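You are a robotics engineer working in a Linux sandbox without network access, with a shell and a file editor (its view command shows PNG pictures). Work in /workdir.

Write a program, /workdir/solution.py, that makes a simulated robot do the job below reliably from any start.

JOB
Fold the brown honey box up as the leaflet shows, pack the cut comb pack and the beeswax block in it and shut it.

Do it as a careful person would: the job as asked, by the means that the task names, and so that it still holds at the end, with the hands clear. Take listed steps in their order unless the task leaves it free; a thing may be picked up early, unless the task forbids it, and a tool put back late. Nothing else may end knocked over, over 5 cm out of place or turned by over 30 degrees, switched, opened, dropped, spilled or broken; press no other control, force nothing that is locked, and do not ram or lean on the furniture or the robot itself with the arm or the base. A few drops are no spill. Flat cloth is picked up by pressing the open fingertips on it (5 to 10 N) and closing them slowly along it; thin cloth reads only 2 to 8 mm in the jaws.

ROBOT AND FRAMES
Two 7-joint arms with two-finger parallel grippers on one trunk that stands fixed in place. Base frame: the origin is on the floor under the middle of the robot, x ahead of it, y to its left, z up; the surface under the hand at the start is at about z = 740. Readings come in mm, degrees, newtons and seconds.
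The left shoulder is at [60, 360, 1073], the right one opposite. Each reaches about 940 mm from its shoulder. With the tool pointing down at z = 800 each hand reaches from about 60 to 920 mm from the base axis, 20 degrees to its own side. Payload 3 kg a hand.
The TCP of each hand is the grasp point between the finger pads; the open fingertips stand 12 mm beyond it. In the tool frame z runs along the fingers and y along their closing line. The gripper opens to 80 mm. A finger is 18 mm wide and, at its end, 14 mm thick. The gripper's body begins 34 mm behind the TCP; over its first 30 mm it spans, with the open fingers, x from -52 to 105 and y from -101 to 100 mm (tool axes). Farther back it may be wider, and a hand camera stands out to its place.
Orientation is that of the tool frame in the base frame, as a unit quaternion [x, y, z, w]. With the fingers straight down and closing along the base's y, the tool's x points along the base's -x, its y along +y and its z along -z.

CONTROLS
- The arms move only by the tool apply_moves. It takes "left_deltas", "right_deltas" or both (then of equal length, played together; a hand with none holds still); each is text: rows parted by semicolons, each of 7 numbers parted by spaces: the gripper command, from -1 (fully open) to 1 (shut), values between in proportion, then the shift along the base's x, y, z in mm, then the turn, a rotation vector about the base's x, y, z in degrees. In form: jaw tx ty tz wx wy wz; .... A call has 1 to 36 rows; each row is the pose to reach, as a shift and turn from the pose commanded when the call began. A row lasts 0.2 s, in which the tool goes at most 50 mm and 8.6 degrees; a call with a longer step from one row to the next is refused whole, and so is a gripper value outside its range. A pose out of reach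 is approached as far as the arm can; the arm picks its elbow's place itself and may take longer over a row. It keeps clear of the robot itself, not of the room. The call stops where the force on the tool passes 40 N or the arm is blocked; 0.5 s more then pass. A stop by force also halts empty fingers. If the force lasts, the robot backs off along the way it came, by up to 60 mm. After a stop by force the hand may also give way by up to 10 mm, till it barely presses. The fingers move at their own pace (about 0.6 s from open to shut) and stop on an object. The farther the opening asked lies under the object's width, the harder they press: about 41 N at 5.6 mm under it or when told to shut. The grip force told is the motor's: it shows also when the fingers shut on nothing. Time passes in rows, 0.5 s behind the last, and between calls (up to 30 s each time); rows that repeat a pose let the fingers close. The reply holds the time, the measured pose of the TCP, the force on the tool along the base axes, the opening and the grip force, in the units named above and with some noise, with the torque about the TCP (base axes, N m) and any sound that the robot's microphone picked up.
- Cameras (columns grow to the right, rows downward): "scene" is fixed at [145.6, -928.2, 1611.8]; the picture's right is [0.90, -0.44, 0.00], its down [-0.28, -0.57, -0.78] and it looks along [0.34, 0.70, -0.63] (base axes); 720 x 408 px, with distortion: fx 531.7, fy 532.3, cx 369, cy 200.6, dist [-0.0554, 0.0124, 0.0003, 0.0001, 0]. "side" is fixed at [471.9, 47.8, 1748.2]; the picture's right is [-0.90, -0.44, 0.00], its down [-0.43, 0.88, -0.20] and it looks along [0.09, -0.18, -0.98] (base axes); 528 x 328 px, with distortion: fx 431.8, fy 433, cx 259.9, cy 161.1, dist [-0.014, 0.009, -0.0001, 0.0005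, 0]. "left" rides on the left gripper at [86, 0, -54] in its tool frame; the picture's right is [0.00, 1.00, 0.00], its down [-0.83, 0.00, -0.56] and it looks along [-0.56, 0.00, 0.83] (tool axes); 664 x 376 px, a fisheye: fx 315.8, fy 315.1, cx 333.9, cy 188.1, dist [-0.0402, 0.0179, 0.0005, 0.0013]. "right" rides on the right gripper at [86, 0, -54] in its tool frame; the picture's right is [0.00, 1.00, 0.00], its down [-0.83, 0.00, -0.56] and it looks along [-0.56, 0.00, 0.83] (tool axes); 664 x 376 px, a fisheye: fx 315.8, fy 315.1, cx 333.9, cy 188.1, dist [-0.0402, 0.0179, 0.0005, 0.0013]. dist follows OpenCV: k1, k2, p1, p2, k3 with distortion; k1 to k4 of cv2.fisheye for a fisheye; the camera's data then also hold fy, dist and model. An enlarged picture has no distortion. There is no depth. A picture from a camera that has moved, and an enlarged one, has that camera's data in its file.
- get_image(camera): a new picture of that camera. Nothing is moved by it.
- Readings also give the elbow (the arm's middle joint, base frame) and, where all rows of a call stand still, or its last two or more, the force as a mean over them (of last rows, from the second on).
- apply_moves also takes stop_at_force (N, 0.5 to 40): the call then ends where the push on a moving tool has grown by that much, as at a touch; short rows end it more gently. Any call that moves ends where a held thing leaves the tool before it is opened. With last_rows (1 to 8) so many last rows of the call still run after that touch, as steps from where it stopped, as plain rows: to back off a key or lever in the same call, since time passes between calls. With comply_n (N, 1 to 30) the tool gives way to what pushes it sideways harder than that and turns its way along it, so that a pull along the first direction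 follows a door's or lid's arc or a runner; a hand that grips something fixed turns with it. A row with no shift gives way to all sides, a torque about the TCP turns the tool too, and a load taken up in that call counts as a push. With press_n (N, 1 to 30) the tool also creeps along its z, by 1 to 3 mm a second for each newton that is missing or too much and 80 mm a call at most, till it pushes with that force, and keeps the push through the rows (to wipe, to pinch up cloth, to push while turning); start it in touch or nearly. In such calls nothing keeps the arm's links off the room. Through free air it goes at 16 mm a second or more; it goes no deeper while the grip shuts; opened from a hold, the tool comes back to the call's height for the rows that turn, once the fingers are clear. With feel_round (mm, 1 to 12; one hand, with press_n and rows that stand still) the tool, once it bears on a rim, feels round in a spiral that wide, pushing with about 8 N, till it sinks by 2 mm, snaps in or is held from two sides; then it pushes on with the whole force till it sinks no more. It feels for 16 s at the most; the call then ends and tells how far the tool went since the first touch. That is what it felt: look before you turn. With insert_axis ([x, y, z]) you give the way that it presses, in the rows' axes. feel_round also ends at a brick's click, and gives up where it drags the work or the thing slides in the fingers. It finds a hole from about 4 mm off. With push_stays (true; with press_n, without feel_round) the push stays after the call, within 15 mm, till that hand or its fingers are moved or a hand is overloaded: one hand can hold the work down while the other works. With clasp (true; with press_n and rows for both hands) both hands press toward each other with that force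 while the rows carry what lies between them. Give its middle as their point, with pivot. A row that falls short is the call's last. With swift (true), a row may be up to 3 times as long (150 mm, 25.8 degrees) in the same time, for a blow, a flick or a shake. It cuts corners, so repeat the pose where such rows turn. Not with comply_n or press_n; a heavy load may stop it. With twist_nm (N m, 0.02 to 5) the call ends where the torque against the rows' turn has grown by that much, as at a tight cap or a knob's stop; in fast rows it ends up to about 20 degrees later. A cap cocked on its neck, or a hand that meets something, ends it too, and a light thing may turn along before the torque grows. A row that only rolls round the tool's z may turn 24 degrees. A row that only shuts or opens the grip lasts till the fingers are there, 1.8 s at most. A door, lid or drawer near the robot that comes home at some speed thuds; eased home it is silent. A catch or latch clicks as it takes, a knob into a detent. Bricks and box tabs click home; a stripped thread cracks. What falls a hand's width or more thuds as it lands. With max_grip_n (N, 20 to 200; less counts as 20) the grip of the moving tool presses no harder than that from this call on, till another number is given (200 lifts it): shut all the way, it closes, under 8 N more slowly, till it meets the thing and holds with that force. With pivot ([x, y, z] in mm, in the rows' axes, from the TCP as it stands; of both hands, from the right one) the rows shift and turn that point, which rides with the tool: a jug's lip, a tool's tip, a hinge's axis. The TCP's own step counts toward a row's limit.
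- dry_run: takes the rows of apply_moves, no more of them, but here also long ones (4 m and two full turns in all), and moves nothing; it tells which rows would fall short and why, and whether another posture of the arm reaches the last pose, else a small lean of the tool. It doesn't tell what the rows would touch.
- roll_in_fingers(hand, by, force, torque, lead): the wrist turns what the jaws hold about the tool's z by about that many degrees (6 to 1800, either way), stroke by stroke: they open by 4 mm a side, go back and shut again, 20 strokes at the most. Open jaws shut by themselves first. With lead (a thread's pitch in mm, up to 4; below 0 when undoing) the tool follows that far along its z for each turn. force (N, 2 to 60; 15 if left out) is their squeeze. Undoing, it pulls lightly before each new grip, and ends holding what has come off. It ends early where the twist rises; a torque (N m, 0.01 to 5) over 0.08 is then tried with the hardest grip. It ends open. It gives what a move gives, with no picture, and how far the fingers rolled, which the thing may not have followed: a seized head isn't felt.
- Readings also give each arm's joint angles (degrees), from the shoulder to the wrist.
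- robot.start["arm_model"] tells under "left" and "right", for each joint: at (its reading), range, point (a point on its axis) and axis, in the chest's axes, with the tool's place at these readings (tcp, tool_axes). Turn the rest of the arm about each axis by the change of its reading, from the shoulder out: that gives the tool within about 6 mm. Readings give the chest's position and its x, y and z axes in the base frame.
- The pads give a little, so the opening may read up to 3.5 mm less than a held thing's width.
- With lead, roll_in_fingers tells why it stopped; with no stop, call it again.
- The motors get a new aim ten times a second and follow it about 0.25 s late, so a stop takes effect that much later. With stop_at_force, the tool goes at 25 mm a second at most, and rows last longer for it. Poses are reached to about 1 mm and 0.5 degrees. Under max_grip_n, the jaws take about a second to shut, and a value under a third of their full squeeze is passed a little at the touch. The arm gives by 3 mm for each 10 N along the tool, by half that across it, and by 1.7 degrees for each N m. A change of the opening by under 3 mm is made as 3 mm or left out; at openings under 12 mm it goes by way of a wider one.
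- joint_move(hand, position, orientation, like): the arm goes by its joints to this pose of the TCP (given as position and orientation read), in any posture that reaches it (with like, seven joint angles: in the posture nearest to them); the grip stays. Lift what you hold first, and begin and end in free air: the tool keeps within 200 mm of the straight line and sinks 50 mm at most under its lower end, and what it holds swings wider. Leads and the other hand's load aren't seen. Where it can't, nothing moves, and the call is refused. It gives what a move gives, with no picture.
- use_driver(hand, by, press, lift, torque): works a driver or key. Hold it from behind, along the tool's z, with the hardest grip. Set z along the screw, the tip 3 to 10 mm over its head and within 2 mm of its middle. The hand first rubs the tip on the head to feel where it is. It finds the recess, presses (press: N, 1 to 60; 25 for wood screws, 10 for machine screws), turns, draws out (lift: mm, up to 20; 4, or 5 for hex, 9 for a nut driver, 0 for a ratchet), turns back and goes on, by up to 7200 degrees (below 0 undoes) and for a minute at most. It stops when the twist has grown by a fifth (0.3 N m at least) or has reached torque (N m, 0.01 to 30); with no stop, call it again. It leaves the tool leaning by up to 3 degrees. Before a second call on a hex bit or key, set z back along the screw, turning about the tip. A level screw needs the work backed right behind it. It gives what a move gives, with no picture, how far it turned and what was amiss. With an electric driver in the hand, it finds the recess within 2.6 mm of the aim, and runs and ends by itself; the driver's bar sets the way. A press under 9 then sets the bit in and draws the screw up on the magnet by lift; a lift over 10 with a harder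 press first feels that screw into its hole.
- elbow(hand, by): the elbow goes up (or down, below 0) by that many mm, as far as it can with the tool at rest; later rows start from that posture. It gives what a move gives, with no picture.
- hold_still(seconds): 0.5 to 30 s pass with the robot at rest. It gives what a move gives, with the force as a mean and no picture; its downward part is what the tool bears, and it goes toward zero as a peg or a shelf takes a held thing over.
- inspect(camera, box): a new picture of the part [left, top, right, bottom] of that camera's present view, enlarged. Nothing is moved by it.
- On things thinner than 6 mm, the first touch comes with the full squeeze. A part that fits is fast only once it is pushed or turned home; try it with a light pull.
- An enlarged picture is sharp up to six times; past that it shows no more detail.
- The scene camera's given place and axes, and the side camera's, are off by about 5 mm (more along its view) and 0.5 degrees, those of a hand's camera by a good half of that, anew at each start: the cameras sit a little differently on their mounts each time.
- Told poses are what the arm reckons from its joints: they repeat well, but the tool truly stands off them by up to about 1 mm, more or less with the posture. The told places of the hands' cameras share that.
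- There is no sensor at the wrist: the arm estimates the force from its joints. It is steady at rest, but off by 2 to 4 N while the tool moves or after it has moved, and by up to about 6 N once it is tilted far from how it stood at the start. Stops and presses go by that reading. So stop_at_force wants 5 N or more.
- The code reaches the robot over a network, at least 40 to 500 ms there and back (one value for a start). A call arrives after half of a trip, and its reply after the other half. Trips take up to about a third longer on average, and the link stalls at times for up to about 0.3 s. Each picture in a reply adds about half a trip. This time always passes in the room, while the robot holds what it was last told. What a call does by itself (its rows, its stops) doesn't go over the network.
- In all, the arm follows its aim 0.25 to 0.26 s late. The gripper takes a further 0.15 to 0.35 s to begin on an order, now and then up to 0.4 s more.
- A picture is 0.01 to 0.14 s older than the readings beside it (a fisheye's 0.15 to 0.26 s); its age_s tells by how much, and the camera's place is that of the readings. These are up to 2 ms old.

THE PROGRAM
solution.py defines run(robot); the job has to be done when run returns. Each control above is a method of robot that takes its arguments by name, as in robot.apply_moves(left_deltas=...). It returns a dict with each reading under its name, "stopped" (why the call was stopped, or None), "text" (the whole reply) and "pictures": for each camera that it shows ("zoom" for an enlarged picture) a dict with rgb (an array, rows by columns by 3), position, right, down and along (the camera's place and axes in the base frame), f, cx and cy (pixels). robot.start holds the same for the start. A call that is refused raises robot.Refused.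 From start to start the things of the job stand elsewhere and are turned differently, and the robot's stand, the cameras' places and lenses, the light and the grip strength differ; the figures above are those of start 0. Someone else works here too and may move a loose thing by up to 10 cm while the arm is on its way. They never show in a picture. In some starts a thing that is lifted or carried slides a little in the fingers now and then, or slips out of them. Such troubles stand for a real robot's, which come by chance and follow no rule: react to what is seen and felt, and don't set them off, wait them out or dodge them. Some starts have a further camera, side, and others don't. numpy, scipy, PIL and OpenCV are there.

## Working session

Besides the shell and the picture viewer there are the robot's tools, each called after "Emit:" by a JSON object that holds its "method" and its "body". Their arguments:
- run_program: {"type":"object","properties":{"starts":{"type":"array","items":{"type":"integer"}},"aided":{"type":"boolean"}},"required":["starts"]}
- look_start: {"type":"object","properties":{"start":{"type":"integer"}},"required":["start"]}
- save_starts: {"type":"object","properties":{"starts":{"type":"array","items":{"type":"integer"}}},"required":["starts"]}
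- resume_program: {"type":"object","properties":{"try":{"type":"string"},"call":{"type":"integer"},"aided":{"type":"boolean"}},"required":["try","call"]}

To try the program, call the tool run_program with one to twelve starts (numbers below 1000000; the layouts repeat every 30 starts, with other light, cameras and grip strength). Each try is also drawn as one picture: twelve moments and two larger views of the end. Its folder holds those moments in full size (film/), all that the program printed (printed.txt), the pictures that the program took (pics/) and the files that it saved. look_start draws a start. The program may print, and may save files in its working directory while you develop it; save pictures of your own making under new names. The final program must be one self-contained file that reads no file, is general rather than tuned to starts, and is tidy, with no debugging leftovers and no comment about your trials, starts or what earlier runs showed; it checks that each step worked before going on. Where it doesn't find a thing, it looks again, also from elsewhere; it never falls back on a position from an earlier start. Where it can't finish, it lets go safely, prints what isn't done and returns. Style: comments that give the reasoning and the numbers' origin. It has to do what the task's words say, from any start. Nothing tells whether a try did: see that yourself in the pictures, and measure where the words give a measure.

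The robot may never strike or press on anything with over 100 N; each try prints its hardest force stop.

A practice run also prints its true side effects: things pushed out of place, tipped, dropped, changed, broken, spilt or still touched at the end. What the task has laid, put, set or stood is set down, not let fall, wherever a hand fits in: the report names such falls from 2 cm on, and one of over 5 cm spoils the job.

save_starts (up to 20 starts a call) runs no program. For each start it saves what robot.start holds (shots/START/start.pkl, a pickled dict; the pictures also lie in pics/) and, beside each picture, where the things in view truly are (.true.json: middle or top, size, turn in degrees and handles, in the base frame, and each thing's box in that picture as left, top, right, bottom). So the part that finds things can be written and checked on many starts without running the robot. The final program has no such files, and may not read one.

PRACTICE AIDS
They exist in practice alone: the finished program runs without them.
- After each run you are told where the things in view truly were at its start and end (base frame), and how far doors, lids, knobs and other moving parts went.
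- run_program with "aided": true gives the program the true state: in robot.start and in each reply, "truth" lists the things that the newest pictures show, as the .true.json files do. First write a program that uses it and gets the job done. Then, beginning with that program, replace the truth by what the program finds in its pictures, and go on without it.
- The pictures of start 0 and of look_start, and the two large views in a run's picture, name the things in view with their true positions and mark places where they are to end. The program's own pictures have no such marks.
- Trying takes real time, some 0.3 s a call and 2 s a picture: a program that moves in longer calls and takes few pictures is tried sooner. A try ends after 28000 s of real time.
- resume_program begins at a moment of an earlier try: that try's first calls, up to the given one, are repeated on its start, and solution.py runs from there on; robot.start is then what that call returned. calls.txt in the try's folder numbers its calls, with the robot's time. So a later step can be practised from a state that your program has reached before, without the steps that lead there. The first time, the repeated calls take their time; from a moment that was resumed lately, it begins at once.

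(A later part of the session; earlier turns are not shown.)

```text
folding the right wing: stopped in row 3 (left hand): the force on the tool passed its limit at 40 N (the readings are from after the stop); the commanded pose is now the measured one
The box is folded, packed and shut.

start 63: the program ran to its end; ended at 1436 s after 625 calls; force stops 1, the hardest at 40 N; side effects: none; picture: runs/065_start63/film.png
truly, at the start (base frame, mm): brown honey box middle [538.0, 86.0, 741.0], turned -99.0 degrees; cut comb pack middle [525.0, 249.0, 750.0], turned -168.0 degrees; brown honey box inside top [539.0, 86.0, 743.0], turned -99.0 degrees; beeswax block middle [471.0, -151.0, 748.0], turned -34.0 degrees; brown honey box left side middle [553.0, 183.0, 741.0], turned to 0.0 degrees (shut 90.0, open 0.0); brown honey box left back ear middle [635.0, 170.0, 741.0], turned to 0.0 degrees (shut 90.0, open 0.0); brown honey box left front ear middle [469.0, 197.0, 741.0], turned to -0.0 degrees (shut 90.0, open 0.0); brown honey box right side middle [522.0, -11.0, 741.0], turned to 0.0 degrees (shut 90.0, open 0.0); brown honey box left lid wing middle [714.0, 147.0, 741.0], turned to 0.0 degrees (shut 90.0, open 0.0); brown honey box right back ear middle [603.0, -24.0, 741.0], turned to 0.0 degrees (shut 90.0, open 0.0); brown honey box back wall middle [620.0, 73.0, 741.0], turned to -0.0 degrees (shut 90.0, open 0.0); brown honey box front wall middle [455.0, 100.0, 741.0], turned to -0.0 degrees (shut 90.0, open 0.0); brown honey box right front ear middle [438.0, 3.0, 741.0], turned to -0.0 degrees (shut 90.0, open 0.0); brown honey box wall top middle [431.0, 104.0, 741.0], turned to -0.0 degrees (shut 90.0, open 0.0); brown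 honey box inner wall middle [407.0, 108.0, 741.0], turned to 0.0 degrees (shut 90.0, open 0.0); brown honey box lid middle [697.0, 60.0, 741.0], turned to -0.0 degrees (shut 90.0, open 0.0)
truly, at the end (base frame, mm): brown honey box middle [497.0, -105.0, 741.0], turned 0.0 degrees; cut comb pack middle [460.0, -90.0, 753.0], turned -91.0 degrees; brown honey box inside top [497.0, -103.0, 743.0], turned 0.0 degrees; beeswax block middle [517.0, -115.0, 751.0], turned -95.0 degrees; brown honey box wall top middle [497.0, -164.0, 785.0], turned to 83.0 degrees (shut 90.0, open 0.0); brown honey box left front ear middle [447.0, -164.0, 764.0], turned to 89.5 degrees (shut 90.0, open 0.0); brown honey box lid flap middle [497.0, -155.0, 780.0], turned to 90.3 degrees (shut 90.0, open 0.0); brown honey box front wall middle [497.0, -167.0, 763.0], turned to 89.4 degrees (shut 90.0, open 0.0); brown honey box inner wall middle [497.0, -160.0, 764.0], turned to 96.0 degrees (shut 90.0, open 0.0); brown honey box right front ear middle [546.0, -163.0, 762.0], turned to 89.6 degrees (shut 90.0, open 0.0); brown honey box left lid wing middle [425.0, -102.0, 775.0], turned to 90.6 degrees (shut 90.0, open 0.0); brown honey box left side middle [420.0, -106.0, 763.0], turned to 88.8 degrees (shut 90.0, open 0.0); brown honey box lid middle [497.0, -97.0, 791.0], turned to 87.2 degrees (shut 90.0, open 0.0); brown honey box right lid wing middle [569.0, -101.0, 775.0], turned to 88.7 degrees (shut 90.0, open 0.0); brown honey box right side middle [573.0, -105.0, 763.0], turned to 91.6 degrees (shut 90.0, open 0.0)
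truly, parts that move: brown honey box left side turns from 90 (shut) to 0 (open) degrees: 0 at the start, 0 to 147.7 on the way, 88.8 at the end; brown honey box left back ear turns from 90 (shut) to 0 (open) degrees: 0 at the start, -26.9 to 144.9 on the way, 89.2 at the end; brown honey box left front ear turns from 90 (shut) to 0 (open) degrees: -0 at the start, -26.4 to 146.2 on the way, 89.5 at the end; brown honey box right side turns from 90 (shut) to 0 (open) degrees: 0 at the start, 0 to 147.8 on the way, 91.6 at the end; brown honey box left lid wing turns from 90 (shut) to 0 (open) degrees: 0 at the start, 0 to 159.3 on the way, 90.6 at the end; brown honey box right back ear turns from 90 (shut) to 0 (open) degrees: 0 at the start, -27 to 145.3 on the way, 89.4 at the end; brown honey box back wall turns from 90 (shut) to 0 (open) degrees: -0 at the start, -1.3 to 90.6 on the way, 86.4 at the end; brown honey box front wall turns from 90 (shut) to 0 (open) degrees: -0 at the start, -0.1 to 95.9 on the way, 89.4 at the end
locking the front wall: right hand out of reach, approached as far as the arm can: row 1 (row 1: the arm can't take that pose from this posture; short by 0.0 mm and 3.0 degrees)
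folding the right wing: stopped in row 10 (left hand): the force on the tool passed its limit at 40 N (the readings are from after the stop); the commanded pose is now the measured one
Stopped: no success with shutting the lid. Not done: shut the lid.

start 64: the program ran to its end; ended at 1329 s after 588 calls; force stops 0; side effects: none; picture: runs/065_start64/film.png
truly, at the start (base frame, mm): brown honey box middle [445.0, -176.0, 741.0], turned -86.0 degrees; cut comb pack middle [444.0, 139.0, 750.0], turned -93.0 degrees; brown honey box inside top [447.0, -176.0, 743.0], turned -86.0 degrees; beeswax block middle [389.0, -361.0, 748.0], turned 20.0 degrees; brown honey box right side middle [452.0, -274.0, 741.0], turned to 0.0 degrees (shut 90.0, open 0.0); brown honey box right back ear middle [534.0, -268.0, 741.0], turned to 0.0 degrees (shut 90.0, open 0.0); brown honey box left back ear middle [522.0, -73.0, 741.0], turned to 0.0 degrees (shut 90.0, open 0.0); brown honey box left side middle [439.0, -78.0, 741.0], turned to 0.0 degrees (shut 90.0, open 0.0); brown honey box right front ear middle [367.0, -279.0, 741.0], turned to -0.0 degrees (shut 90.0, open 0.0); brown honey box left lid wing middle [603.0, -77.0, 741.0], turned to 0.0 degrees (shut 90.0, open 0.0); brown honey box right lid wing middle [615.0, -253.0, 741.0], turned to 0.0 degrees (shut 90.0, open 0.0); brown honey box left front ear middle [354.0, -83.0, 741.0], turned to -0.0 degrees (shut 90.0, open 0.0); brown honey box back wall middle [529.0, -170.0, 741.0], turned to -0.0 degrees (shut 90.0, open 0.0); brown honey box lid middle [606.0, -165.0, 741.0], turned to -0.0 degrees (shut 90.0, open 0.0); brown honey box front wall middle [362.0, -181.0, 741.0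], turned to -0.0 degrees (shut 90.0, open 0.0); brown honey box lid flap middle [680.0, -160.0, 741.0], turned to 0.0 degrees (shut 90.0, open 0.0)
truly, at the end (base frame, mm): brown honey box middle [479.0, -62.0, 741.0], turned -1.0 degrees; cut comb pack middle [441.0, -57.0, 753.0], turned -91.0 degrees; brown honey box inside top [479.0, -60.0, 743.0], turned -1.0 degrees; beeswax block middle [500.0, -59.0, 751.0], turned 89.0 degrees; brown honey box wall top middle [478.0, -120.0, 785.0], turned to 85.8 degrees (shut 90.0, open 0.0); brown honey box left front ear middle [428.0, -119.0, 763.0], turned to 89.5 degrees (shut 90.0, open 0.0); brown honey box front wall middle [478.0, -123.0, 763.0], turned to 89.3 degrees (shut 90.0, open 0.0); brown honey box inner wall middle [478.0, -116.0, 764.0], turned to 93.2 degrees (shut 90.0, open 0.0); brown honey box lid flap middle [478.0, -112.0, 763.0], turned to 84.5 degrees (shut 90.0, open 0.0); brown honey box right front ear middle [527.0, -121.0, 763.0], turned to 89.5 degrees (shut 90.0, open 0.0); brown honey box lid middle [479.0, -55.0, 782.0], turned to 95.1 degrees (shut 90.0, open 0.0); brown honey box left side middle [402.0, -60.0, 763.0], turned to 89.7 degrees (shut 90.0, open 0.0); brown honey box left lid wing middle [408.0, -55.0, 766.0], turned to 94.6 degrees (shut 90.0, open 0.0)
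truly, parts that move: brown honey box right side turns from 90 (shut) to 0 (open) degrees: 0 at the start, 0 to 148.1 on the way, 90 at the end; brown honey box right back ear turns from 90 (shut) to 0 (open) degrees: 0 at the start, -27.8 to 145.6 on the way, 89.4 at the end; brown honey box left back ear turns from 90 (shut) to 0 (open) degrees: 0 at the start, -29.1 to 144.1 on the way, 89.3 at the end; brown honey box left side turns from 90 (shut) to 0 (open) degrees: 0 at the start, 0 to 148.8 on the way, 89.7 at the end; brown honey box right front ear turns from 90 (shut) to 0 (open) degrees: -0 at the start, -27.4 to 144.4 on the way, 89.5 at the end; brown honey box left lid wing turns from 90 (shut) to 0 (open) degrees: 0 at the start, 0 to 164.8 on the way, 94.6 at the end; brown honey box right lid wing turns from 90 (shut) to 0 (open) degrees: 0 at the start, 0 to 161.2 on the way, 93.3 at the end; brown honey box left front ear turns from 90 (shut) to 0 (open) degrees: -0 at the start, -28.5 to 148.8 on the way, 89.5 at the end
setting the wax block aside: stopped in row 4 (right hand): the held thing left the tool; the commanded pose is now the measured one
setting the wax block aside: stopped in row 15 (right hand): the held thing left the tool; the commanded pose is now the measured one
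The box is folded, packed and shut.

start 65: the program ran to its end; ended at 1277 s after 580 calls; force stops 2, the hardest at 40 N; side effects: none; picture: runs/065_start65/film.png
truly, at the start (base frame, mm): brown honey box middle [481.0, -61.0, 741.0], turned -90.0 degrees; cut comb pack middle [527.0, 220.0, 750.0], turned -14.0 degrees; brown honey box inside top [483.0, -61.0, 743.0], turned -90.0 degrees; beeswax block middle [529.0, -323.0, 748.0], turned 92.0 degrees; brown honey box right side middle [482.0, -159.0, 741.0], turned to 0.0 degrees (shut 90.0, open 0.0); brown honey box right back ear middle [565.0, -158.0, 741.0], turned to 0.0 degrees (shut 90.0, open 0.0); brown honey box right front ear middle [397.0, -159.0, 741.0], turned to -0.0 degrees (shut 90.0, open 0.0); brown honey box right lid wing middle [646.0, -147.0, 741.0], turned to 0.0 degrees (shut 90.0, open 0.0); brown honey box left back ear middle [563.0, 38.0, 741.0], turned to 0.0 degrees (shut 90.0, open 0.0); brown honey box left lid wing middle [645.0, 28.0, 741.0], turned to 0.0 degrees (shut 90.0, open 0.0); brown honey box back wall middle [565.0, -60.0, 741.0], turned to -0.0 degrees (shut 90.0, open 0.0); brown honey box left side middle [481.0, 37.0, 741.0], turned to 0.0 degrees (shut 90.0, open 0.0); brown honey box front wall middle [398.0, -61.0, 741.0], turned to -0.0 degrees (shut 90.0, open 0.0); brown honey box lid middle [643.0, -60.0, 741.0], turned to -0.0 degrees (shut 90.0, open 0.0); brown honey box wall top middle [373.0, -62.0, 741.0], turned to -0.0 degrees (shut 90.0, open 0.0); brown honey box inner wall middle [349.0, -62.0, 741.0], turned to 0.0 degrees (shut 90.0, open 0.0)
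truly, at the end (base frame, mm): brown honey box middle [475.0, -70.0, 741.0], turned 0.0 degrees; cut comb pack middle [437.0, -60.0, 753.0], turned -90.0 degrees; brown honey box inside top [475.0, -68.0, 743.0], turned 0.0 degrees; beeswax block middle [497.0, -63.0, 751.0], turned 89.0 degrees; brown honey box wall top middle [475.0, -128.0, 785.0], turned to 88.0 degrees (shut 90.0, open 0.0); brown honey box left front ear middle [426.0, -128.0, 763.0], turned to 89.5 degrees (shut 90.0, open 0.0); brown honey box front wall middle [475.0, -132.0, 763.0], turned to 89.3 degrees (shut 90.0, open 0.0); brown honey box inner wall middle [475.0, -125.0, 764.0], turned to 91.1 degrees (shut 90.0, open 0.0); brown honey box lid flap middle [475.0, -120.0, 761.0], turned to 83.6 degrees (shut 90.0, open 0.0); brown honey box right front ear middle [525.0, -128.0, 763.0], turned to 89.5 degrees (shut 90.0, open 0.0); brown honey box left side middle [398.0, -70.0, 763.0], turned to 89.8 degrees (shut 90.0, open 0.0); brown honey box lid middle [475.0, -63.0, 781.0], turned to 95.9 degrees (shut 90.0, open 0.0); brown honey box left lid wing middle [404.0, -65.0, 765.0], turned to 92.1 degrees (shut 90.0, open 0.0)
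truly, parts that move: brown honey box right side turns from 90 (shut) to 0 (open) degrees: 0 at the start, 0 to 147.7 on the way, 89.8 at the end; brown honey box right back ear turns from 90 (shut) to 0 (open) degrees: 0 at the start, -26.5 to 147.2 on the way, 89.3 at the end; brown honey box right front ear turns from 90 (shut) to 0 (open) degrees: -0 at the start, -26 to 142.2 on the way, 89.5 at the end; brown honey box right lid wing turns from 90 (shut) to 0 (open) degrees: 0 at the start, 0 to 159.8 on the way, 89.1 at the end; brown honey box left back ear turns from 90 (shut) to 0 (open) degrees: 0 at the start, -29.5 to 150 on the way, 89.3 at the end; brown honey box left lid wing turns from 90 (shut) to 0 (open) degrees: 0 at the start, 0 to 162.7 on the way, 92.1 at the end; brown honey box back wall turns from 90 (shut) to 0 (open) degrees: -0 at the start, -0.6 to 87.7 on the way, 87.3 at the end; brown honey box left side turns from 90 (shut) to 0 (open) degrees: 0 at the start, 0 to 148.9 on the way, 89.8 at the end
lifting the right side: stopped in row 4 (right hand): the force on the tool passed its limit at 40 N (the readings are from after the stop); the commanded pose is now the measured one
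shutting the lid: stopped in row 30 (right hand): the force on the tool passed its limit at 40 N (the readings are from after the stop); the commanded pose is now the measured one
The box is folded, packed and shut.

start 66: the program ran to its end; ended at 1278 s after 556 calls; force stops 3, the hardest at 40 N; side effects: none; picture: runs/065_start66/film.png
truly, at the start (base frame, mm): brown honey box middle [562.0, 153.0, 741.0], turned 74.0 degrees; cut comb pack middle [342.0, 330.0, 750.0], turned -36.0 degrees; brown honey box inside top [560.0, 154.0, 743.0], turned 74.0 degrees; beeswax block middle [426.0, -185.0, 748.0], turned -56.0 degrees; brown honey box right back ear middle [509.0, 270.0, 741.0], turned to 0.0 degrees (shut 90.0, open 0.0); brown honey box left back ear middle [456.0, 81.0, 741.0], turned to 0.0 degrees (shut 90.0, open 0.0); brown honey box right side middle [589.0, 248.0, 741.0], turned to 0.0 degrees (shut 90.0, open 0.0); brown honey box left lid wing middle [381.0, 113.0, 741.0], turned to 0.0 degrees (shut 90.0, open 0.0); brown honey box left side middle [536.0, 59.0, 741.0], turned to 0.0 degrees (shut 90.0, open 0.0); brown honey box right lid wing middle [428.0, 282.0, 741.0], turned to 0.0 degrees (shut 90.0, open 0.0); brown honey box right front ear middle [671.0, 225.0, 741.0], turned to -0.0 degrees (shut 90.0, open 0.0); brown honey box left front ear middle [618.0, 36.0, 741.0], turned to -0.0 degrees (shut 90.0, open 0.0); brown honey box back wall middle [482.0, 176.0, 741.0], turned to -0.0 degrees (shut 90.0, open 0.0); brown honey box lid middle [407.0, 197.0, 741.0], turned to -0.0 degrees (shut 90.0, open 0.0); brown honey box lid flap middle [336.0, 217.0, 741.0], turned to 0.0 degrees (shut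 90.0, open 0.0); brown honey box front wall middle [642.0, 131.0, 741.0], turned to -0.0 degrees (shut 90.0, open 0.0)
truly, at the end (base frame, mm): brown honey box middle [478.0, -62.0, 741.0], turned 1.0 degrees; cut comb pack middle [441.0, -60.0, 753.0], turned -89.0 degrees; brown honey box inside top [478.0, -60.0, 743.0], turned 1.0 degrees; beeswax block middle [499.0, -58.0, 751.0], turned -88.0 degrees; brown honey box wall top middle [479.0, -121.0, 785.0], turned to 88.6 degrees (shut 90.0, open 0.0); brown honey box left front ear middle [430.0, -122.0, 763.0], turned to 89.5 degrees (shut 90.0, open 0.0); brown honey box front wall middle [479.0, -124.0, 763.0], turned to 89.3 degrees (shut 90.0, open 0.0); brown honey box inner wall middle [479.0, -117.0, 763.0], turned to 90.5 degrees (shut 90.0, open 0.0); brown honey box lid flap middle [479.0, -112.0, 764.0], turned to 85.2 degrees (shut 90.0, open 0.0); brown honey box right front ear middle [529.0, -119.0, 763.0], turned to 89.5 degrees (shut 90.0, open 0.0); brown honey box left side middle [401.0, -64.0, 763.0], turned to 89.6 degrees (shut 90.0, open 0.0); brown honey box lid middle [478.0, -55.0, 783.0], turned to 94.4 degrees (shut 90.0, open 0.0); brown honey box left lid wing middle [406.0, -59.0, 767.0], turned to 92.1 degrees (shut 90.0, open 0.0)
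truly, parts that move: brown honey box right back ear turns from 90 (shut) to 0 (open) degrees: 0 at the start, -28.1 to 139.8 on the way, 89.3 at the end; brown honey box left back ear turns from 90 (shut) to 0 (open) degrees: 0 at the start, -30 to 144.2 on the way, 89.3 at the end; brown honey box right side turns from 90 (shut) to 0 (open) degrees: 0 at the start, 0 to 148.5 on the way, 89.6 at the end; brown honey box left lid wing turns from 90 (shut) to 0 (open) degrees: 0 at the start, 0 to 158.2 on the way, 92.1 at the end; brown honey box left side turns from 90 (shut) to 0 (open) degrees: 0 at the start, 0 to 149 on the way, 89.6 at the end; brown honey box right lid wing turns from 90 (shut) to 0 (open) degrees: 0 at the start, 0 to 154 on the way, 90.1 at the end; brown honey box right front ear turns from 90 (shut) to 0 (open) degrees: -0 at the start, -27.8 to 143.7 on the way, 89.5 at the end; brown honey box left front ear turns from 90 (shut) to 0 (open) degrees: -0 at the start, -29.4 to 152.2 on the way, 89.5 at the end
lifting the left side: stopped in row 3 (right hand): the force on the tool passed its limit at 40 N (the readings are from after the stop); the commanded pose is now the measured one
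lifting the right side: stopped in row 11 (right hand): the force on the tool passed its limit at 40 N (the readings are from after the stop); the commanded pose is now the measured one
folding the right side: stopped in row 2 (left hand): the force on the tool passed its limit at 40 N (the readings are from after the stop); the commanded pose is now the measured one
The box is folded, packed and shut.

start 67: the program ran to its end; ended at 1386 s after 558 calls; force stops 1, the hardest at 40 N; side effects: none; picture: runs/065_start67/film.png
truly, at the start (base frame, mm): brown honey box middle [477.0, 108.0, 741.0], turned 118.0 degrees; cut comb pack middle [517.0, 340.0, 750.0], turned 128.0 degrees; brown honey box inside top [475.0, 107.0, 743.0], turned 118.0 degrees; beeswax block middle [451.0, -145.0, 748.0], turned -134.0 degrees; brown honey box right front ear middle [506.0, 235.0, 741.0], turned to -0.0 degrees (shut 90.0, open 0.0); brown honey box left lid wing middle [374.0, -47.0, 741.0], turned to 0.0 degrees (shut 90.0, open 0.0); brown honey box left back ear middle [450.0, -17.0, 741.0], turned to 0.0 degrees (shut 90.0, open 0.0); brown honey box lid middle [335.0, 32.0, 741.0], turned to -0.0 degrees (shut 90.0, open 0.0); brown honey box back wall middle [403.0, 68.0, 741.0], turned to -0.0 degrees (shut 90.0, open 0.0); brown honey box left side middle [523.0, 21.0, 741.0], turned to 0.0 degrees (shut 90.0, open 0.0); brown honey box right side middle [430.0, 194.0, 741.0], turned to 0.0 degrees (shut 90.0, open 0.0); brown honey box lid flap middle [270.0, -3.0, 741.0], turned to 0.0 degrees (shut 90.0, open 0.0); brown honey box right lid wing middle [291.0, 108.0, 741.0], turned to 0.0 degrees (shut 90.0, open 0.0);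 brown honey box inner wall middle [594.0, 171.0, 741.0], turned to 0.0 degrees (shut 90.0, open 0.0); brown honey box wall top middle [572.0, 159.0, 741.0], turned to -0.0 degrees (shut 90.0, open 0.0); brown honey box front wall middle [550.0, 147.0, 741.0], turned to -0.0 degrees (shut 90.0, open 0.0)
truly, at the end (base frame, mm): brown honey box middle [495.0, -54.0, 741.0], turned 3.0 degrees; cut comb pack middle [458.0, -53.0, 753.0], turned 95.0 degrees; brown honey box inside top [495.0, -52.0, 743.0], turned 3.0 degrees; beeswax block middle [516.0, -49.0, 751.0], turned -87.0 degrees; brown honey box wall top middle [499.0, -112.0, 785.0], turned to 86.0 degrees (shut 90.0, open 0.0); brown honey box left front ear middle [449.0, -115.0, 763.0], turned to 89.5 degrees (shut 90.0, open 0.0); brown honey box front wall middle [499.0, -115.0, 763.0], turned to 89.3 degrees (shut 90.0, open 0.0); brown honey box inner wall middle [499.0, -108.0, 764.0], turned to 93.0 degrees (shut 90.0, open 0.0); brown honey box lid flap middle [498.0, -104.0, 763.0], turned to 84.6 degrees (shut 90.0, open 0.0); brown honey box right front ear middle [548.0, -109.0, 763.0], turned to 89.5 degrees (shut 90.0, open 0.0); brown honey box left side middle [419.0, -58.0, 763.0], turned to 89.6 degrees (shut 90.0, open 0.0)
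truly, parts that move: brown honey box right front ear turns from 90 (shut) to 0 (open) degrees: -0 at the start, -24.2 to 143.3 on the way, 89.5 at the end; brown honey box left lid wing turns from 90 (shut) to 0 (open) degrees: 0 at the start, 0 to 161.5 on the way, 93.2 at the end; brown honey box left back ear turns from 90 (shut) to 0 (open) degrees: 0 at the start, -28.9 to 141.6 on the way, 89.3 at the end; brown honey box lid turns from 90 (shut) to 0 (open) degrees: -0 at the start, -0.1 to 95.1 on the way, 94.9 at the end; brown honey box back wall turns from 90 (shut) to 0 (open) degrees: -0 at the start, -0.2 to 88 on the way, 87.2 at the end; brown honey box left side turns from 90 (shut) to 0 (open) degrees: 0 at the start, 0 to 148.7 on the way, 89.6 at the end; brown honey box right side turns from 90 (shut) to 0 (open) degrees: 0 at the start, 0 to 147 on the way, 89.6 at the end; brown honey box lid flap turns from 90 (shut) to 0 (open) degrees: 0 at the start, 0 to 124.8 on the way, 84.6 at the end
lifting the right side: stopped in row 22 (right hand): the force on the tool passed its limit at 40 N (the readings are from after the stop); the commanded pose is now the measured one
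The box is folded, packed and shut.

start 68: the program ran to its end; ended at 1534 s after 681 calls; force stops 1, the hardest at 40 N; side effects: none; picture: runs/065_start68/film.png
truly, at the start (base frame, mm): brown honey box middle [639.0, 39.0, 741.0], turned 140.0 degrees; cut comb pack middle [649.0, 354.0, 750.0], turned -29.0 degrees; brown honey box inside top [638.0, 38.0, 743.0], turned 140.0 degrees; beeswax block middle [573.0, -238.0, 748.0], turned 68.0 degrees; brown honey box lid flap middle [488.0, -140.0, 741.0], turned to 0.0 degrees (shut 90.0, open 0.0); brown honey box lid middle [536.0, -84.0, 741.0], turned to -0.0 degrees (shut 90.0, open 0.0); brown honey box left lid wing middle [601.0, -143.0, 741.0], turned to 0.0 degrees (shut 90.0, open 0.0); brown honey box right lid wing middle [467.0, -29.0, 741.0], turned to 0.0 degrees (shut 90.0, open 0.0); brown honey box back wall middle [586.0, -24.0, 741.0], turned to -0.0 degrees (shut 90.0, open 0.0); brown honey box left back ear middle [661.0, -87.0, 741.0], turned to 0.0 degrees (shut 90.0, open 0.0); brown honey box right back ear middle [511.0, 39.0, 741.0], turned to 0.0 degrees (shut 90.0, open 0.0); brown honey box right front ear middle [620.0, 168.0, 741.0], turned to -0.0 degrees (shut 90.0, open 0.0); brown honey box right side middle [564.0, 103.0, 741.0], turned to 0.0 degrees (shut 90.0, open 0.0); brown honey box left side middle [715.0, -24.0, 741.0], turned to 0.0 degrees (shut 90.0, open 0.0); brown honey box wall top middle [709.0, 122.0, 741.0], turned to -0.0 degrees (shut 90.0, open 0.0); brown honey box front wall middle [693.0, 103.0, 741.0], turned to -0.0 degrees (shut 90.0, open 0.0)
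truly, at the end (base frame, mm): brown honey box middle [540.0, -47.0, 741.0], turned 0.0 degrees; cut comb pack middle [501.0, -43.0, 753.0], turned -87.0 degrees; brown honey box inside top [540.0, -45.0, 743.0], turned 0.0 degrees; beeswax block middle [560.0, -43.0, 751.0], turned 90.0 degrees; brown honey box left front ear middle [490.0, -106.0, 763.0], turned to 89.5 degrees (shut 90.0, open 0.0); brown honey box wall top middle [540.0, -105.0, 785.0], turned to 88.2 degrees (shut 90.0, open 0.0); brown honey box front wall middle [540.0, -109.0, 763.0], turned to 89.3 degrees (shut 90.0, open 0.0); brown honey box inner wall middle [540.0, -102.0, 764.0], turned to 90.8 degrees (shut 90.0, open 0.0); brown honey box lid flap middle [540.0, -97.0, 766.0], turned to 85.8 degrees (shut 90.0, open 0.0); brown honey box right front ear middle [590.0, -105.0, 763.0], turned to 89.5 degrees (shut 90.0, open 0.0)
truly, parts that move: brown honey box lid flap turns from 90 (shut) to 0 (open) degrees: 0 at the start, 0 to 125.3 on the way, 85.8 at the end; brown honey box lid turns from 90 (shut) to 0 (open) degrees: -0 at the start, -0.1 to 93.7 on the way, 93.7 at the end; brown honey box left lid wing turns from 90 (shut) to 0 (open) degrees: 0 at the start, 0 to 159.9 on the way, 93.2 at the end; brown honey box right lid wing turns from 90 (shut) to 0 (open) degrees: 0 at the start, 0 to 157.6 on the way, 90.1 at the end; brown honey box back wall turns from 90 (shut) to 0 (open) degrees: -0 at the start, -0.2 to 90.6 on the way, 87.1 at the end; brown honey box left back ear turns from 90 (shut) to 0 (open) degrees: 0 at the start, -28 to 143.9 on the way, 89.3 at the end; brown honey box right back ear turns from 90 (shut) to 0 (open) degrees: 0 at the start,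 -28 to 143.7 on the way, 89.3 at the end; brown honey box right front ear turns from 90 (shut) to 0 (open) degrees: -0 at the start, -27.8 to 142.4 on the way, 89.5 at the end
folding the right wing: stopped in row 9 (left hand): the force on the tool passed its limit at 40 N (the readings are from after the stop); the commanded pose is now the measured one
The box is folded, packed and shut.

start 69: the program ran to its end; ended at 1355 s after 598 calls; force stops 0; side effects: none; picture: runs/065_start69/film.png
truly, at the start (base frame, mm): brown honey box middle [619.0, 63.0, 741.0], turned -89.0 degrees; cut comb pack middle [568.0, 324.0, 750.0], turned -132.0 degrees; brown honey box inside top [620.0, 63.0, 743.0], turned -89.0 degrees; beeswax block middle [708.0, -135.0, 748.0], turned 52.0 degrees; brown honey box left front ear middle [531.0, 160.0, 741.0], turned to -0.0 degrees (shut 90.0, open 0.0); brown honey box left side middle [617.0, 162.0, 741.0], turned to 0.0 degrees (shut 90.0, open 0.0); brown honey box inner wall middle [486.0, 61.0, 741.0], turned to 0.0 degrees (shut 90.0, open 0.0); brown honey box wall top middle [511.0, 61.0, 741.0], turned to -0.0 degrees (shut 90.0, open 0.0); brown honey box front wall middle [535.0, 62.0, 741.0], turned to -0.0 degrees (shut 90.0, open 0.0); brown honey box left back ear middle [699.0, 163.0, 741.0], turned to 0.0 degrees (shut 90.0, open 0.0); brown honey box right front ear middle [535.0, -36.0, 741.0], turned to -0.0 degrees (shut 90.0, open 0.0); brown honey box right side middle [621.0, -35.0, 741.0], turned to 0.0 degrees (shut 90.0, open 0.0); brown honey box back wall middle [702.0, 65.0, 741.0], turned to -0.0 degrees (shut 90.0, open 0.0); brown honey box right back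 ear middle [703.0, -33.0, 741.0], turned to 0.0 degrees (shut 90.0, open 0.0); brown honey box left lid wing middle [781.0, 155.0, 741.0], turned to 0.0 degrees (shut 90.0, open 0.0); brown honey box lid middle [780.0, 67.0, 741.0], turned to -0.0 degrees (shut 90.0, open 0.0)
truly, at the end (base frame, mm): brown honey box middle [538.0, -45.0, 741.0], turned 0.0 degrees; cut comb pack middle [501.0, -42.0, 753.0], turned -90.0 degrees; brown honey box inside top [538.0, -43.0, 743.0], turned 0.0 degrees; beeswax block middle [559.0, -41.0, 751.0], turned 90.0 degrees; brown honey box wall top middle [538.0, -104.0, 785.0], turned to 84.6 degrees (shut 90.0, open 0.0); brown honey box left front ear middle [488.0, -103.0, 763.0], turned to 89.5 degrees (shut 90.0, open 0.0); brown honey box front wall middle [538.0, -107.0, 763.0], turned to 89.3 degrees (shut 90.0, open 0.0); brown honey box inner wall middle [538.0, -100.0, 764.0], turned to 94.4 degrees (shut 90.0, open 0.0); brown honey box lid flap middle [538.0, -95.0, 761.0], turned to 83.5 degrees (shut 90.0, open 0.0); brown honey box right front ear middle [587.0, -104.0, 763.0], turned to 89.5 degrees (shut 90.0, open 0.0)
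truly, parts that move: brown honey box left front ear turns from 90 (shut) to 0 (open) degrees: -0 at the start, -28.3 to 149.6 on the way, 89.5 at the end; brown honey box left side turns from 90 (shut) to 0 (open) degrees: 0 at the start, 0 to 148.7 on the way, 89.8 at the end; brown honey box inner wall turns from 90 (shut) to 0 (open) degrees: 0 at the start, -0.3 to 121.4 on the way, 94.4 at the end; brown honey box wall top turns from 90 (shut) to 0 (open) degrees: -0 at the start, -0.4 to 86.7 on the way, 84.6 at the end; brown honey box front wall turns from 90 (shut) to 0 (open) degrees: -0 at the start, -0 to 96 on the way, 89.3 at the end; brown honey box left back ear turns from 90 (shut) to 0 (open) degrees: 0 at the start, -28.9 to 145.8 on the way, 89.4 at the end; brown honey box right front ear turns from 90 (shut) to 0 (open) degrees: -0 at the start, -25.9 to 141.9 on the way, 89.5 at the end; brown honey box right side turns from 90 (shut) to 0 (open) degrees: 0 at the start, 0 to 147.6 on the way, 89.8 at the end
The box is folded, packed and shut.

start 70: the program ran to its end; ended at 1350 s after 547 calls; force stops 1, the hardest at 40 N; side effects: none; picture: runs/065_start70/film.png
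truly, at the start (base frame, mm): brown honey box middle [540.0, 204.0, 741.0], turned 62.0 degrees; cut comb pack middle [707.0, 337.0, 750.0], turned -136.0 degrees; brown honey box inside top [538.0, 205.0, 743.0], turned 62.0 degrees; beeswax block middle [474.0, -95.0, 748.0], turned -139.0 degrees; brown honey box left front ear middle [568.0, 78.0, 741.0], turned to -0.0 degrees (shut 90.0, open 0.0); brown honey box right lid wing middle [437.0, 359.0, 741.0], turned to 0.0 degrees (shut 90.0, open 0.0); brown honey box lid middle [398.0, 281.0, 741.0], turned to -0.0 degrees (shut 90.0, open 0.0); brown honey box lid flap middle [333.0, 315.0, 741.0], turned to -0.0 degrees (shut 90.0, open 0.0); brown honey box right back ear middle [513.0, 330.0, 741.0], turned to 0.0 degrees (shut 90.0, open 0.0); brown honey box left side middle [493.0, 118.0, 741.0], turned to 0.0 degrees (shut 90.0, open 0.0); brown honey box inner wall middle [656.0, 141.0, 741.0], turned to -0.0 degrees (shut 90.0, open 0.0); brown honey box wall top middle [635.0, 153.0, 741.0], turned to -0.0 degrees (shut 90.0, open 0.0); brown honey box back wall middle [466.0, 244.0, 741.0], turned to -0.0 degrees (shut 90.0, open 0.0); brown honey box front wall middle [613.0, 165.0, 741.0], turned to -0.0 degrees (shut 90.0, open 0.0); brown honey box left lid wing middle [354.0, 205.0, 741.0], turned to 0.0 degrees (shut 90.0, open 0.0); brown honey box right side middle [586.0, 291.0, 741.0], turned to -0.0 degrees (shut 90.0, open 0.0)
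truly, at the end (base frame, mm): brown honey box middle [522.0, -58.0, 741.0], turned 0.0 degrees; cut comb pack middle [486.0, -56.0, 753.0], turned -91.0 degrees; brown honey box inside top [522.0, -57.0, 743.0], turned 0.0 degrees; beeswax block middle [544.0, -55.0, 751.0], turned -90.0 degrees; brown honey box wall top middle [523.0, -117.0, 785.0], turned to 85.2 degrees (shut 90.0, open 0.0); brown honey box left front ear middle [473.0, -117.0, 763.0], turned to 89.5 degrees (shut 90.0, open 0.0); brown honey box front wall middle [523.0, -120.0, 763.0], turned to 89.3 degrees (shut 90.0, open 0.0); brown honey box inner wall middle [523.0, -113.0, 764.0], turned to 93.8 degrees (shut 90.0, open 0.0); brown honey box lid flap middle [522.0, -109.0, 767.0], turned to 86.4 degrees (shut 90.0, open 0.0); brown honey box right front ear middle [572.0, -117.0, 763.0], turned to 89.5 degrees (shut 90.0, open 0.0); brown honey box left side middle [446.0, -59.0, 763.0], turned to 89.5 degrees (shut 90.0, open 0.0)
truly, parts that move: brown honey box left front ear turns from 90 (shut) to 0 (open) degrees: -0 at the start, -27.8 to 149.6 on the way, 89.5 at the end; brown honey box right lid wing turns from 90 (shut) to 0 (open) degrees: 0 at the start, 0 to 152 on the way, 88.7 at the end; brown honey box lid turns from 90 (shut) to 0 (open) degrees: -0 at the start, -0.1 to 93 on the way, 93 at the end; brown honey box lid flap turns from 90 (shut) to 0 (open) degrees: -0 at the start, -0 to 130.3 on the way, 86.4 at the end; brown honey box right back ear turns from 90 (shut) to 0 (open) degrees: 0 at the start, -25.2 to 141.6 on the way, 89.3 at the end; brown honey box left side turns from 90 (shut) to 0 (open) degrees: 0 at the start, 0 to 148.4 on the way,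 89.5 at the end; brown honey box inner wall turns from 90 (shut) to 0 (open) degrees: -0 at the start, -0.3 to 120.6 on the way, 93.8 at the end; brown honey box wall top turns from 90 (shut) to 0 (open) degrees: -0 at the start, -0.4 to 87.2 on the way, 85.2 at the end
folding the right side: stopped in row 2 (left hand): the force on the tool passed its limit at 40 N (the readings are from after the stop); the commanded pose is now the measured one
The box is folded, packed and shut.

start 71: the program ran to its end; ended at 1249 s after 589 calls; force stops 2, the hardest at 40 N; side effects: none; picture: runs/065_start71/film.png
truly, at the start (base frame, mm): brown honey box middle [520.0, 70.0, 741.0], turned -161.0 degrees; cut comb pack middle [321.0, 114.0, 750.0], turned 140.0 degrees; brown honey box inside top [521.0, 68.0, 743.0], turned -161.0 degrees; beeswax block middle [379.0, -272.0, 748.0], turned -4.0 degrees; brown honey box inner wall middle [478.0, 196.0, 741.0], turned to 0.0 degrees (shut 90.0, open 0.0); brown honey box wall top middle [485.0, 172.0, 741.0], turned to -0.0 degrees (shut 90.0, open 0.0); brown honey box front wall middle [493.0, 149.0, 741.0], turned to -0.0 degrees (shut 90.0, open 0.0); brown honey box left front ear middle [586.0, 182.0, 741.0], turned to -0.0 degrees (shut 90.0, open 0.0); brown honey box right front ear middle [400.0, 119.0, 741.0], turned to -0.0 degrees (shut 90.0, open 0.0); brown honey box lid flap middle [595.0, -152.0, 741.0], turned to 0.0 degrees (shut 90.0, open 0.0); brown honey box left side middle [613.0, 101.0, 741.0], turned to 0.0 degrees (shut 90.0, open 0.0); brown honey box right lid wing middle [489.0, -113.0, 741.0], turned to 0.0 degrees (shut 90.0, open 0.0); brown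 honey box right side middle [427.0, 39.0, 741.0], turned to 0.0 degrees (shut 90.0, open 0.0); brown honey box lid middle [572.0, -83.0, 741.0], turned to -0.0 degrees (shut 90.0, open 0.0); brown honey box left lid wing middle [656.0, -57.0, 741.0], turned to 0.0 degrees (shut 90.0, open 0.0); brown honey box right back ear middle [454.0, -40.0, 741.0], turned to 0.0 degrees (shut 90.0, open 0.0)
truly, at the end (base frame, mm): brown honey box middle [477.0, -61.0, 741.0], turned 2.0 degrees; cut comb pack middle [440.0, -57.0, 753.0], turned 92.0 degrees; brown honey box inside top [477.0, -59.0, 743.0], turned 2.0 degrees; beeswax block middle [498.0, -55.0, 751.0], turned 92.0 degrees; brown honey box wall top middle [479.0, -119.0, 785.0], turned to 85.8 degrees (shut 90.0, open 0.0); brown honey box left front ear middle [429.0, -121.0, 763.0], turned to 89.5 degrees (shut 90.0, open 0.0); brown honey box front wall middle [479.0, -123.0, 763.0], turned to 89.3 degrees (shut 90.0, open 0.0); brown honey box inner wall middle [478.0, -115.0, 764.0], turned to 93.2 degrees (shut 90.0, open 0.0); brown honey box lid flap middle [478.0, -111.0, 767.0], turned to 86.3 degrees (shut 90.0, open 0.0); brown honey box right front ear middle [528.0, -118.0, 763.0], turned to 89.5 degrees (shut 90.0, open 0.0); brown honey box left side middle [400.0, -63.0, 763.0], turned to 89.5 degrees (shut 90.0, open 0.0); brown honey box left lid wing middle [406.0, -58.0, 768.0], turned to 93.3 degrees (shut 90.0, open 0.0); brown honey box lid middle [477.0, -54.0, 784.0], turned to 93.2 degrees (shut 90.0, open 0.0)
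truly, parts that move: brown honey box inner wall turns from 90 (shut) to 0 (open) degrees: 0 at the start, -0.2 to 120.8 on the way, 93.2 at the end; brown honey box wall top turns from 90 (shut) to 0 (open) degrees: -0 at the start, -0.5 to 87.8 on the way, 85.8 at the end; brown honey box front wall turns from 90 (shut) to 0 (open) degrees: -0 at the start, -0.1 to 96.3 on the way, 89.3 at the end; brown honey box left front ear turns from 90 (shut) to 0 (open) degrees: -0 at the start, -28.1 to 151.9 on the way, 89.5 at the end; brown honey box right front ear turns from 90 (shut) to 0 (open) degrees: -0 at the start, -26 to 142.9 on the way, 89.5 at the end; brown honey box lid flap turns from 90 (shut) to 0 (open) degrees: 0 at the start, 0 to 128.3 on the way, 86.3 at the end; brown honey box left side turns from 90 (shut) to 0 (open) degrees: 0 at the start, 0 to 148.7 on the way, 89.5 at the end; brown honey box right lid wing turns from 90 (shut) to 0 (open) degrees: 0 at the start, 0 to 161 on the way, 89.7 at the end
lifting the left side: stopped in row 10 (right hand): the force on the tool passed its limit at 40 N (the readings are from after the stop); the commanded pose is now the measured one
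lifting the left side: stopped in row 2 (right hand): the force on the tool passed its limit at 40 N (the readings are from after the stop); the commanded pose is now the measured one
The box is folded, packed and shut.
```

View /workdir/runs/065_start63/film.png

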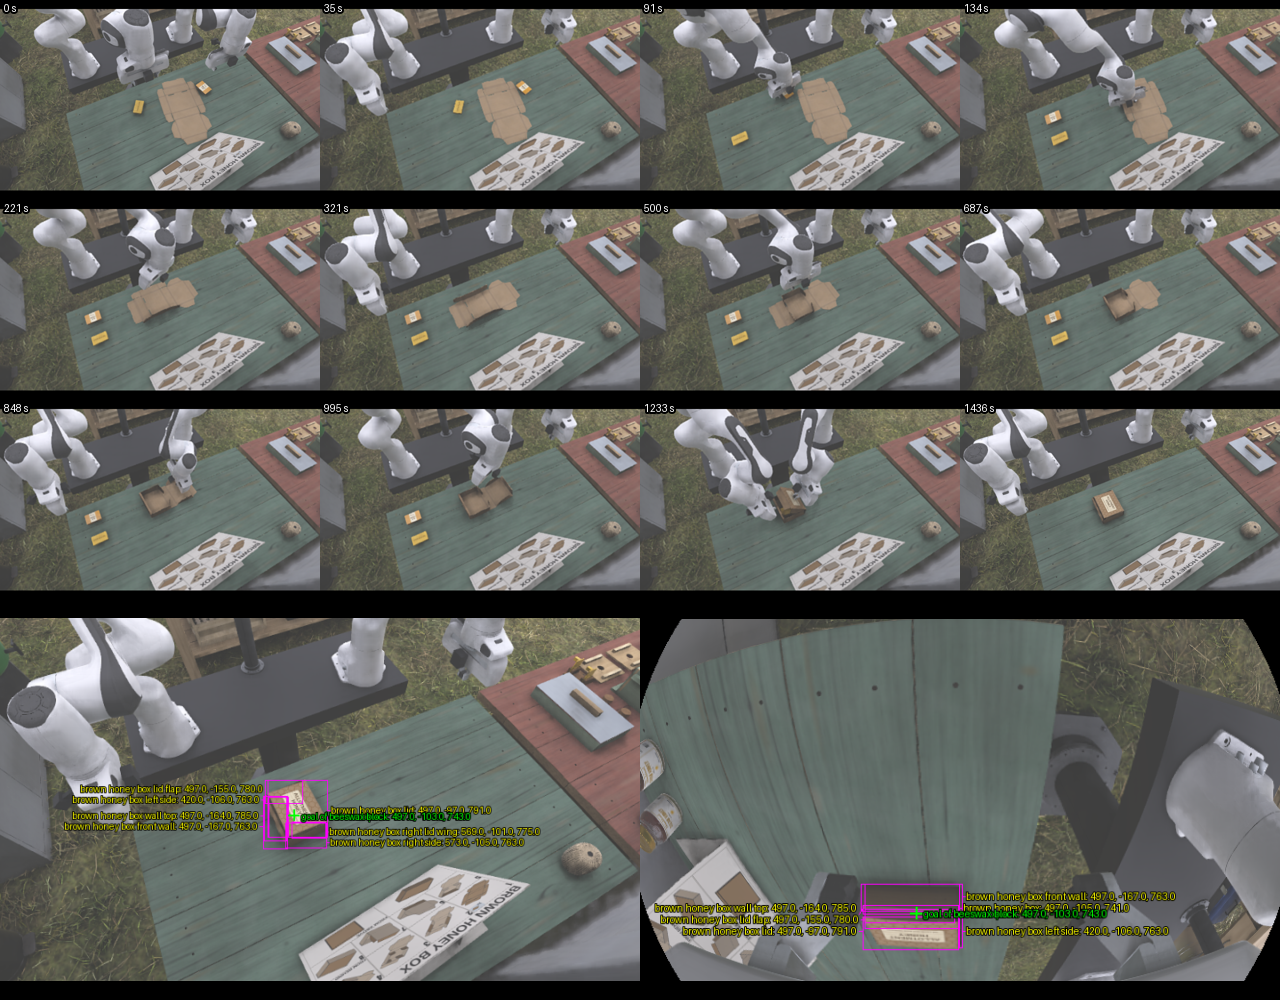

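View /workdir/runs/065_start60/film.png

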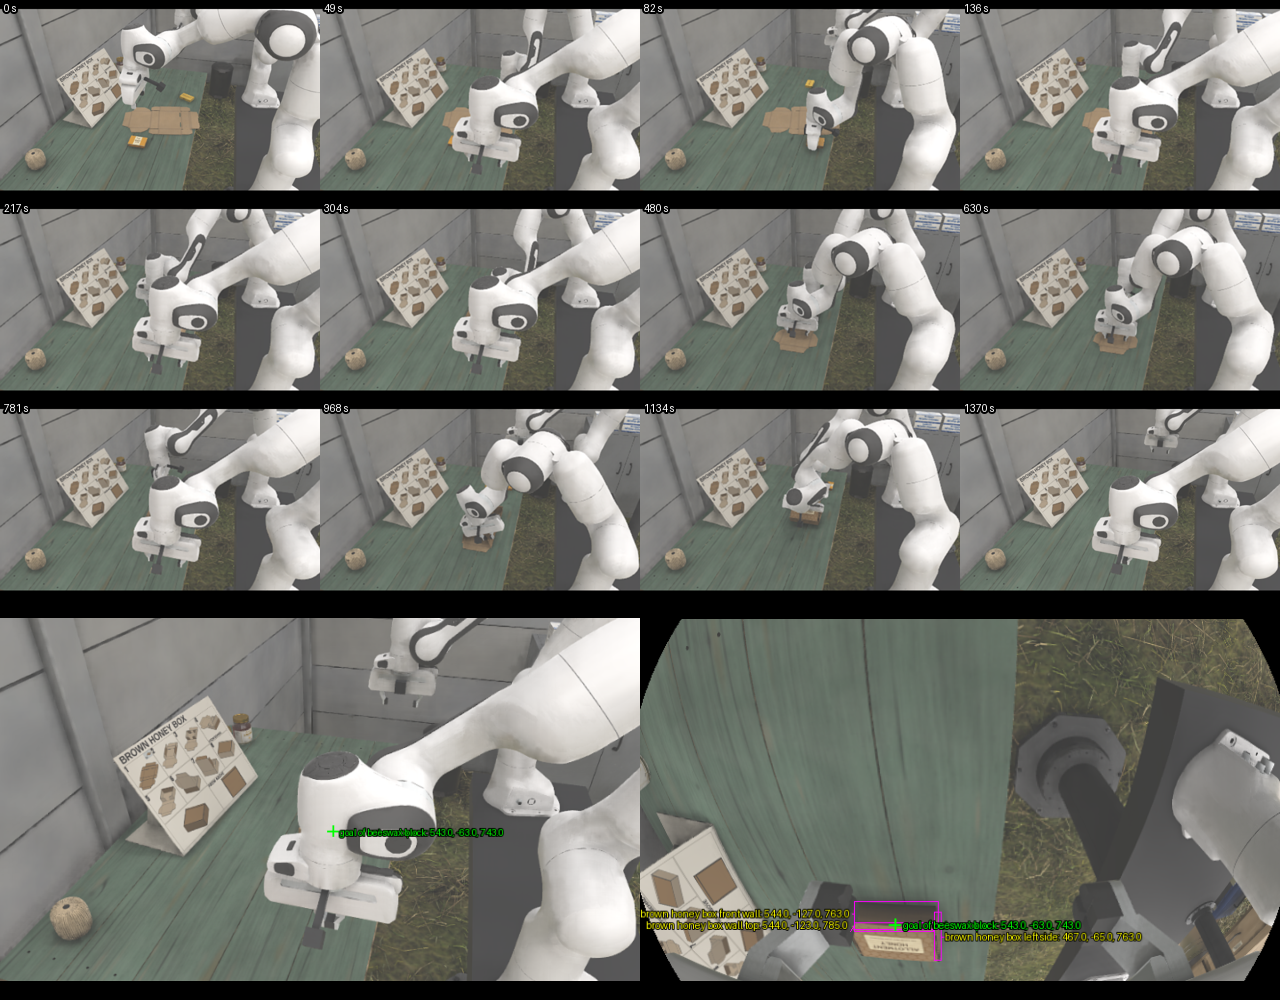

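```bash
cd /workdir; ls runs/065_start63 runs/065_start63/pics | head -20; ls runs/065_start63/pics | wc -l; tail -5 runs/065_start63/calls.txt | cut -c1-250
```

```text
runs/065_start63:
calls.txt
film
film.png
pics
printed.txt
solution.py

runs/065_start63/pics:
000_left.json
000_left.png
000_right.json
000_right.png
000_scene.json
000_scene.png
000_side.json
000_side.png
002_left.json
002_left.png
003_right.json
176
621 1427.7 s apply_moves
622 1427.9 s get_image
623 1431.0 s apply_moves
624 1431.2 s get_image
625 1435.8 s apply_moves
```

```bash
cd /workdir; ls runs/065_start63/pics/*.png | tail -24 | xargs -n1 basename | tr '\n' ' '; cat tools/mont.py | head -20; grep -n get_image runs/065_start63/calls.txt | tail -22 | tr '\n' ';'
```

```text
487_left.png 505_right.png 509_right.png 526_right.png 530_right.png 547_right.png 550_right.png 555_right.png 566_right.png 572_right.png 574_right.png 585_right.png 590_right.png 593_right.png 617_right.png 619_right.png 623_left.png 624_right.png 651_right.png 653_right.png 667_right.png 669_right.png 683_right.png 685_right.png import sys
from PIL import Image, ImageDraw
# mont.py out cols files...
out=sys.argv[1]; cols=int(sys.argv[2]); fs=sys.argv[3:]
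ims=[Image.open(f).convert('RGB') for f in fs]
w=max(i.width for i in ims); h=max(i.height for i in ims)
rows=(len(ims)+cols-1)//cols
M=Image.new('RGB',(w*cols,h*rows))
for k,(i,f) in enumerate(zip(ims,fs)):
    ImageDraw.Draw(i).text((3,3),f.split('/')[-1],fill=(255,255,0))
    M.paste(i,((k%cols)*w,(k//cols)*h))
M.save(out)
454:454 996.8 s get_image;471:471 1047.3 s get_image;474:474 1053.7 s get_image;491:491 1096.6 s get_image;494:494 1103.0 s get_image;498:498 1112.7 s get_image;509:509 1132.4 s get_image;515:515 1143.6 s get_image;517:517 1147.9 s get_image;528:528 1166.3 s get_image;532:532 1176.0 s get_image;535:535 1182.3 s get_image;558:558 1255.5 s get_image;560:560 1258.8 s get_image;564:564 1268.1 s get_image;565:565 1268.4 s get_image;591:591 1340.4 s get_image;593:593 1343.7 s get_image;606:606 1382.5 s get_image;608:608 1385.8 s get_image;622:622 1427.9 s get_image;624:624 1431.2 s get_image;
```

```bash
cd /workdir/runs/065_start63/pics; python3 /workdir/tools/mont.py /tmp/m63.png 2 555_right.png 566_right.png 574_right.png 585_right.png 590_right.png 619_right.png 653_right.png 685_right.png
```

```text
(no output)
```

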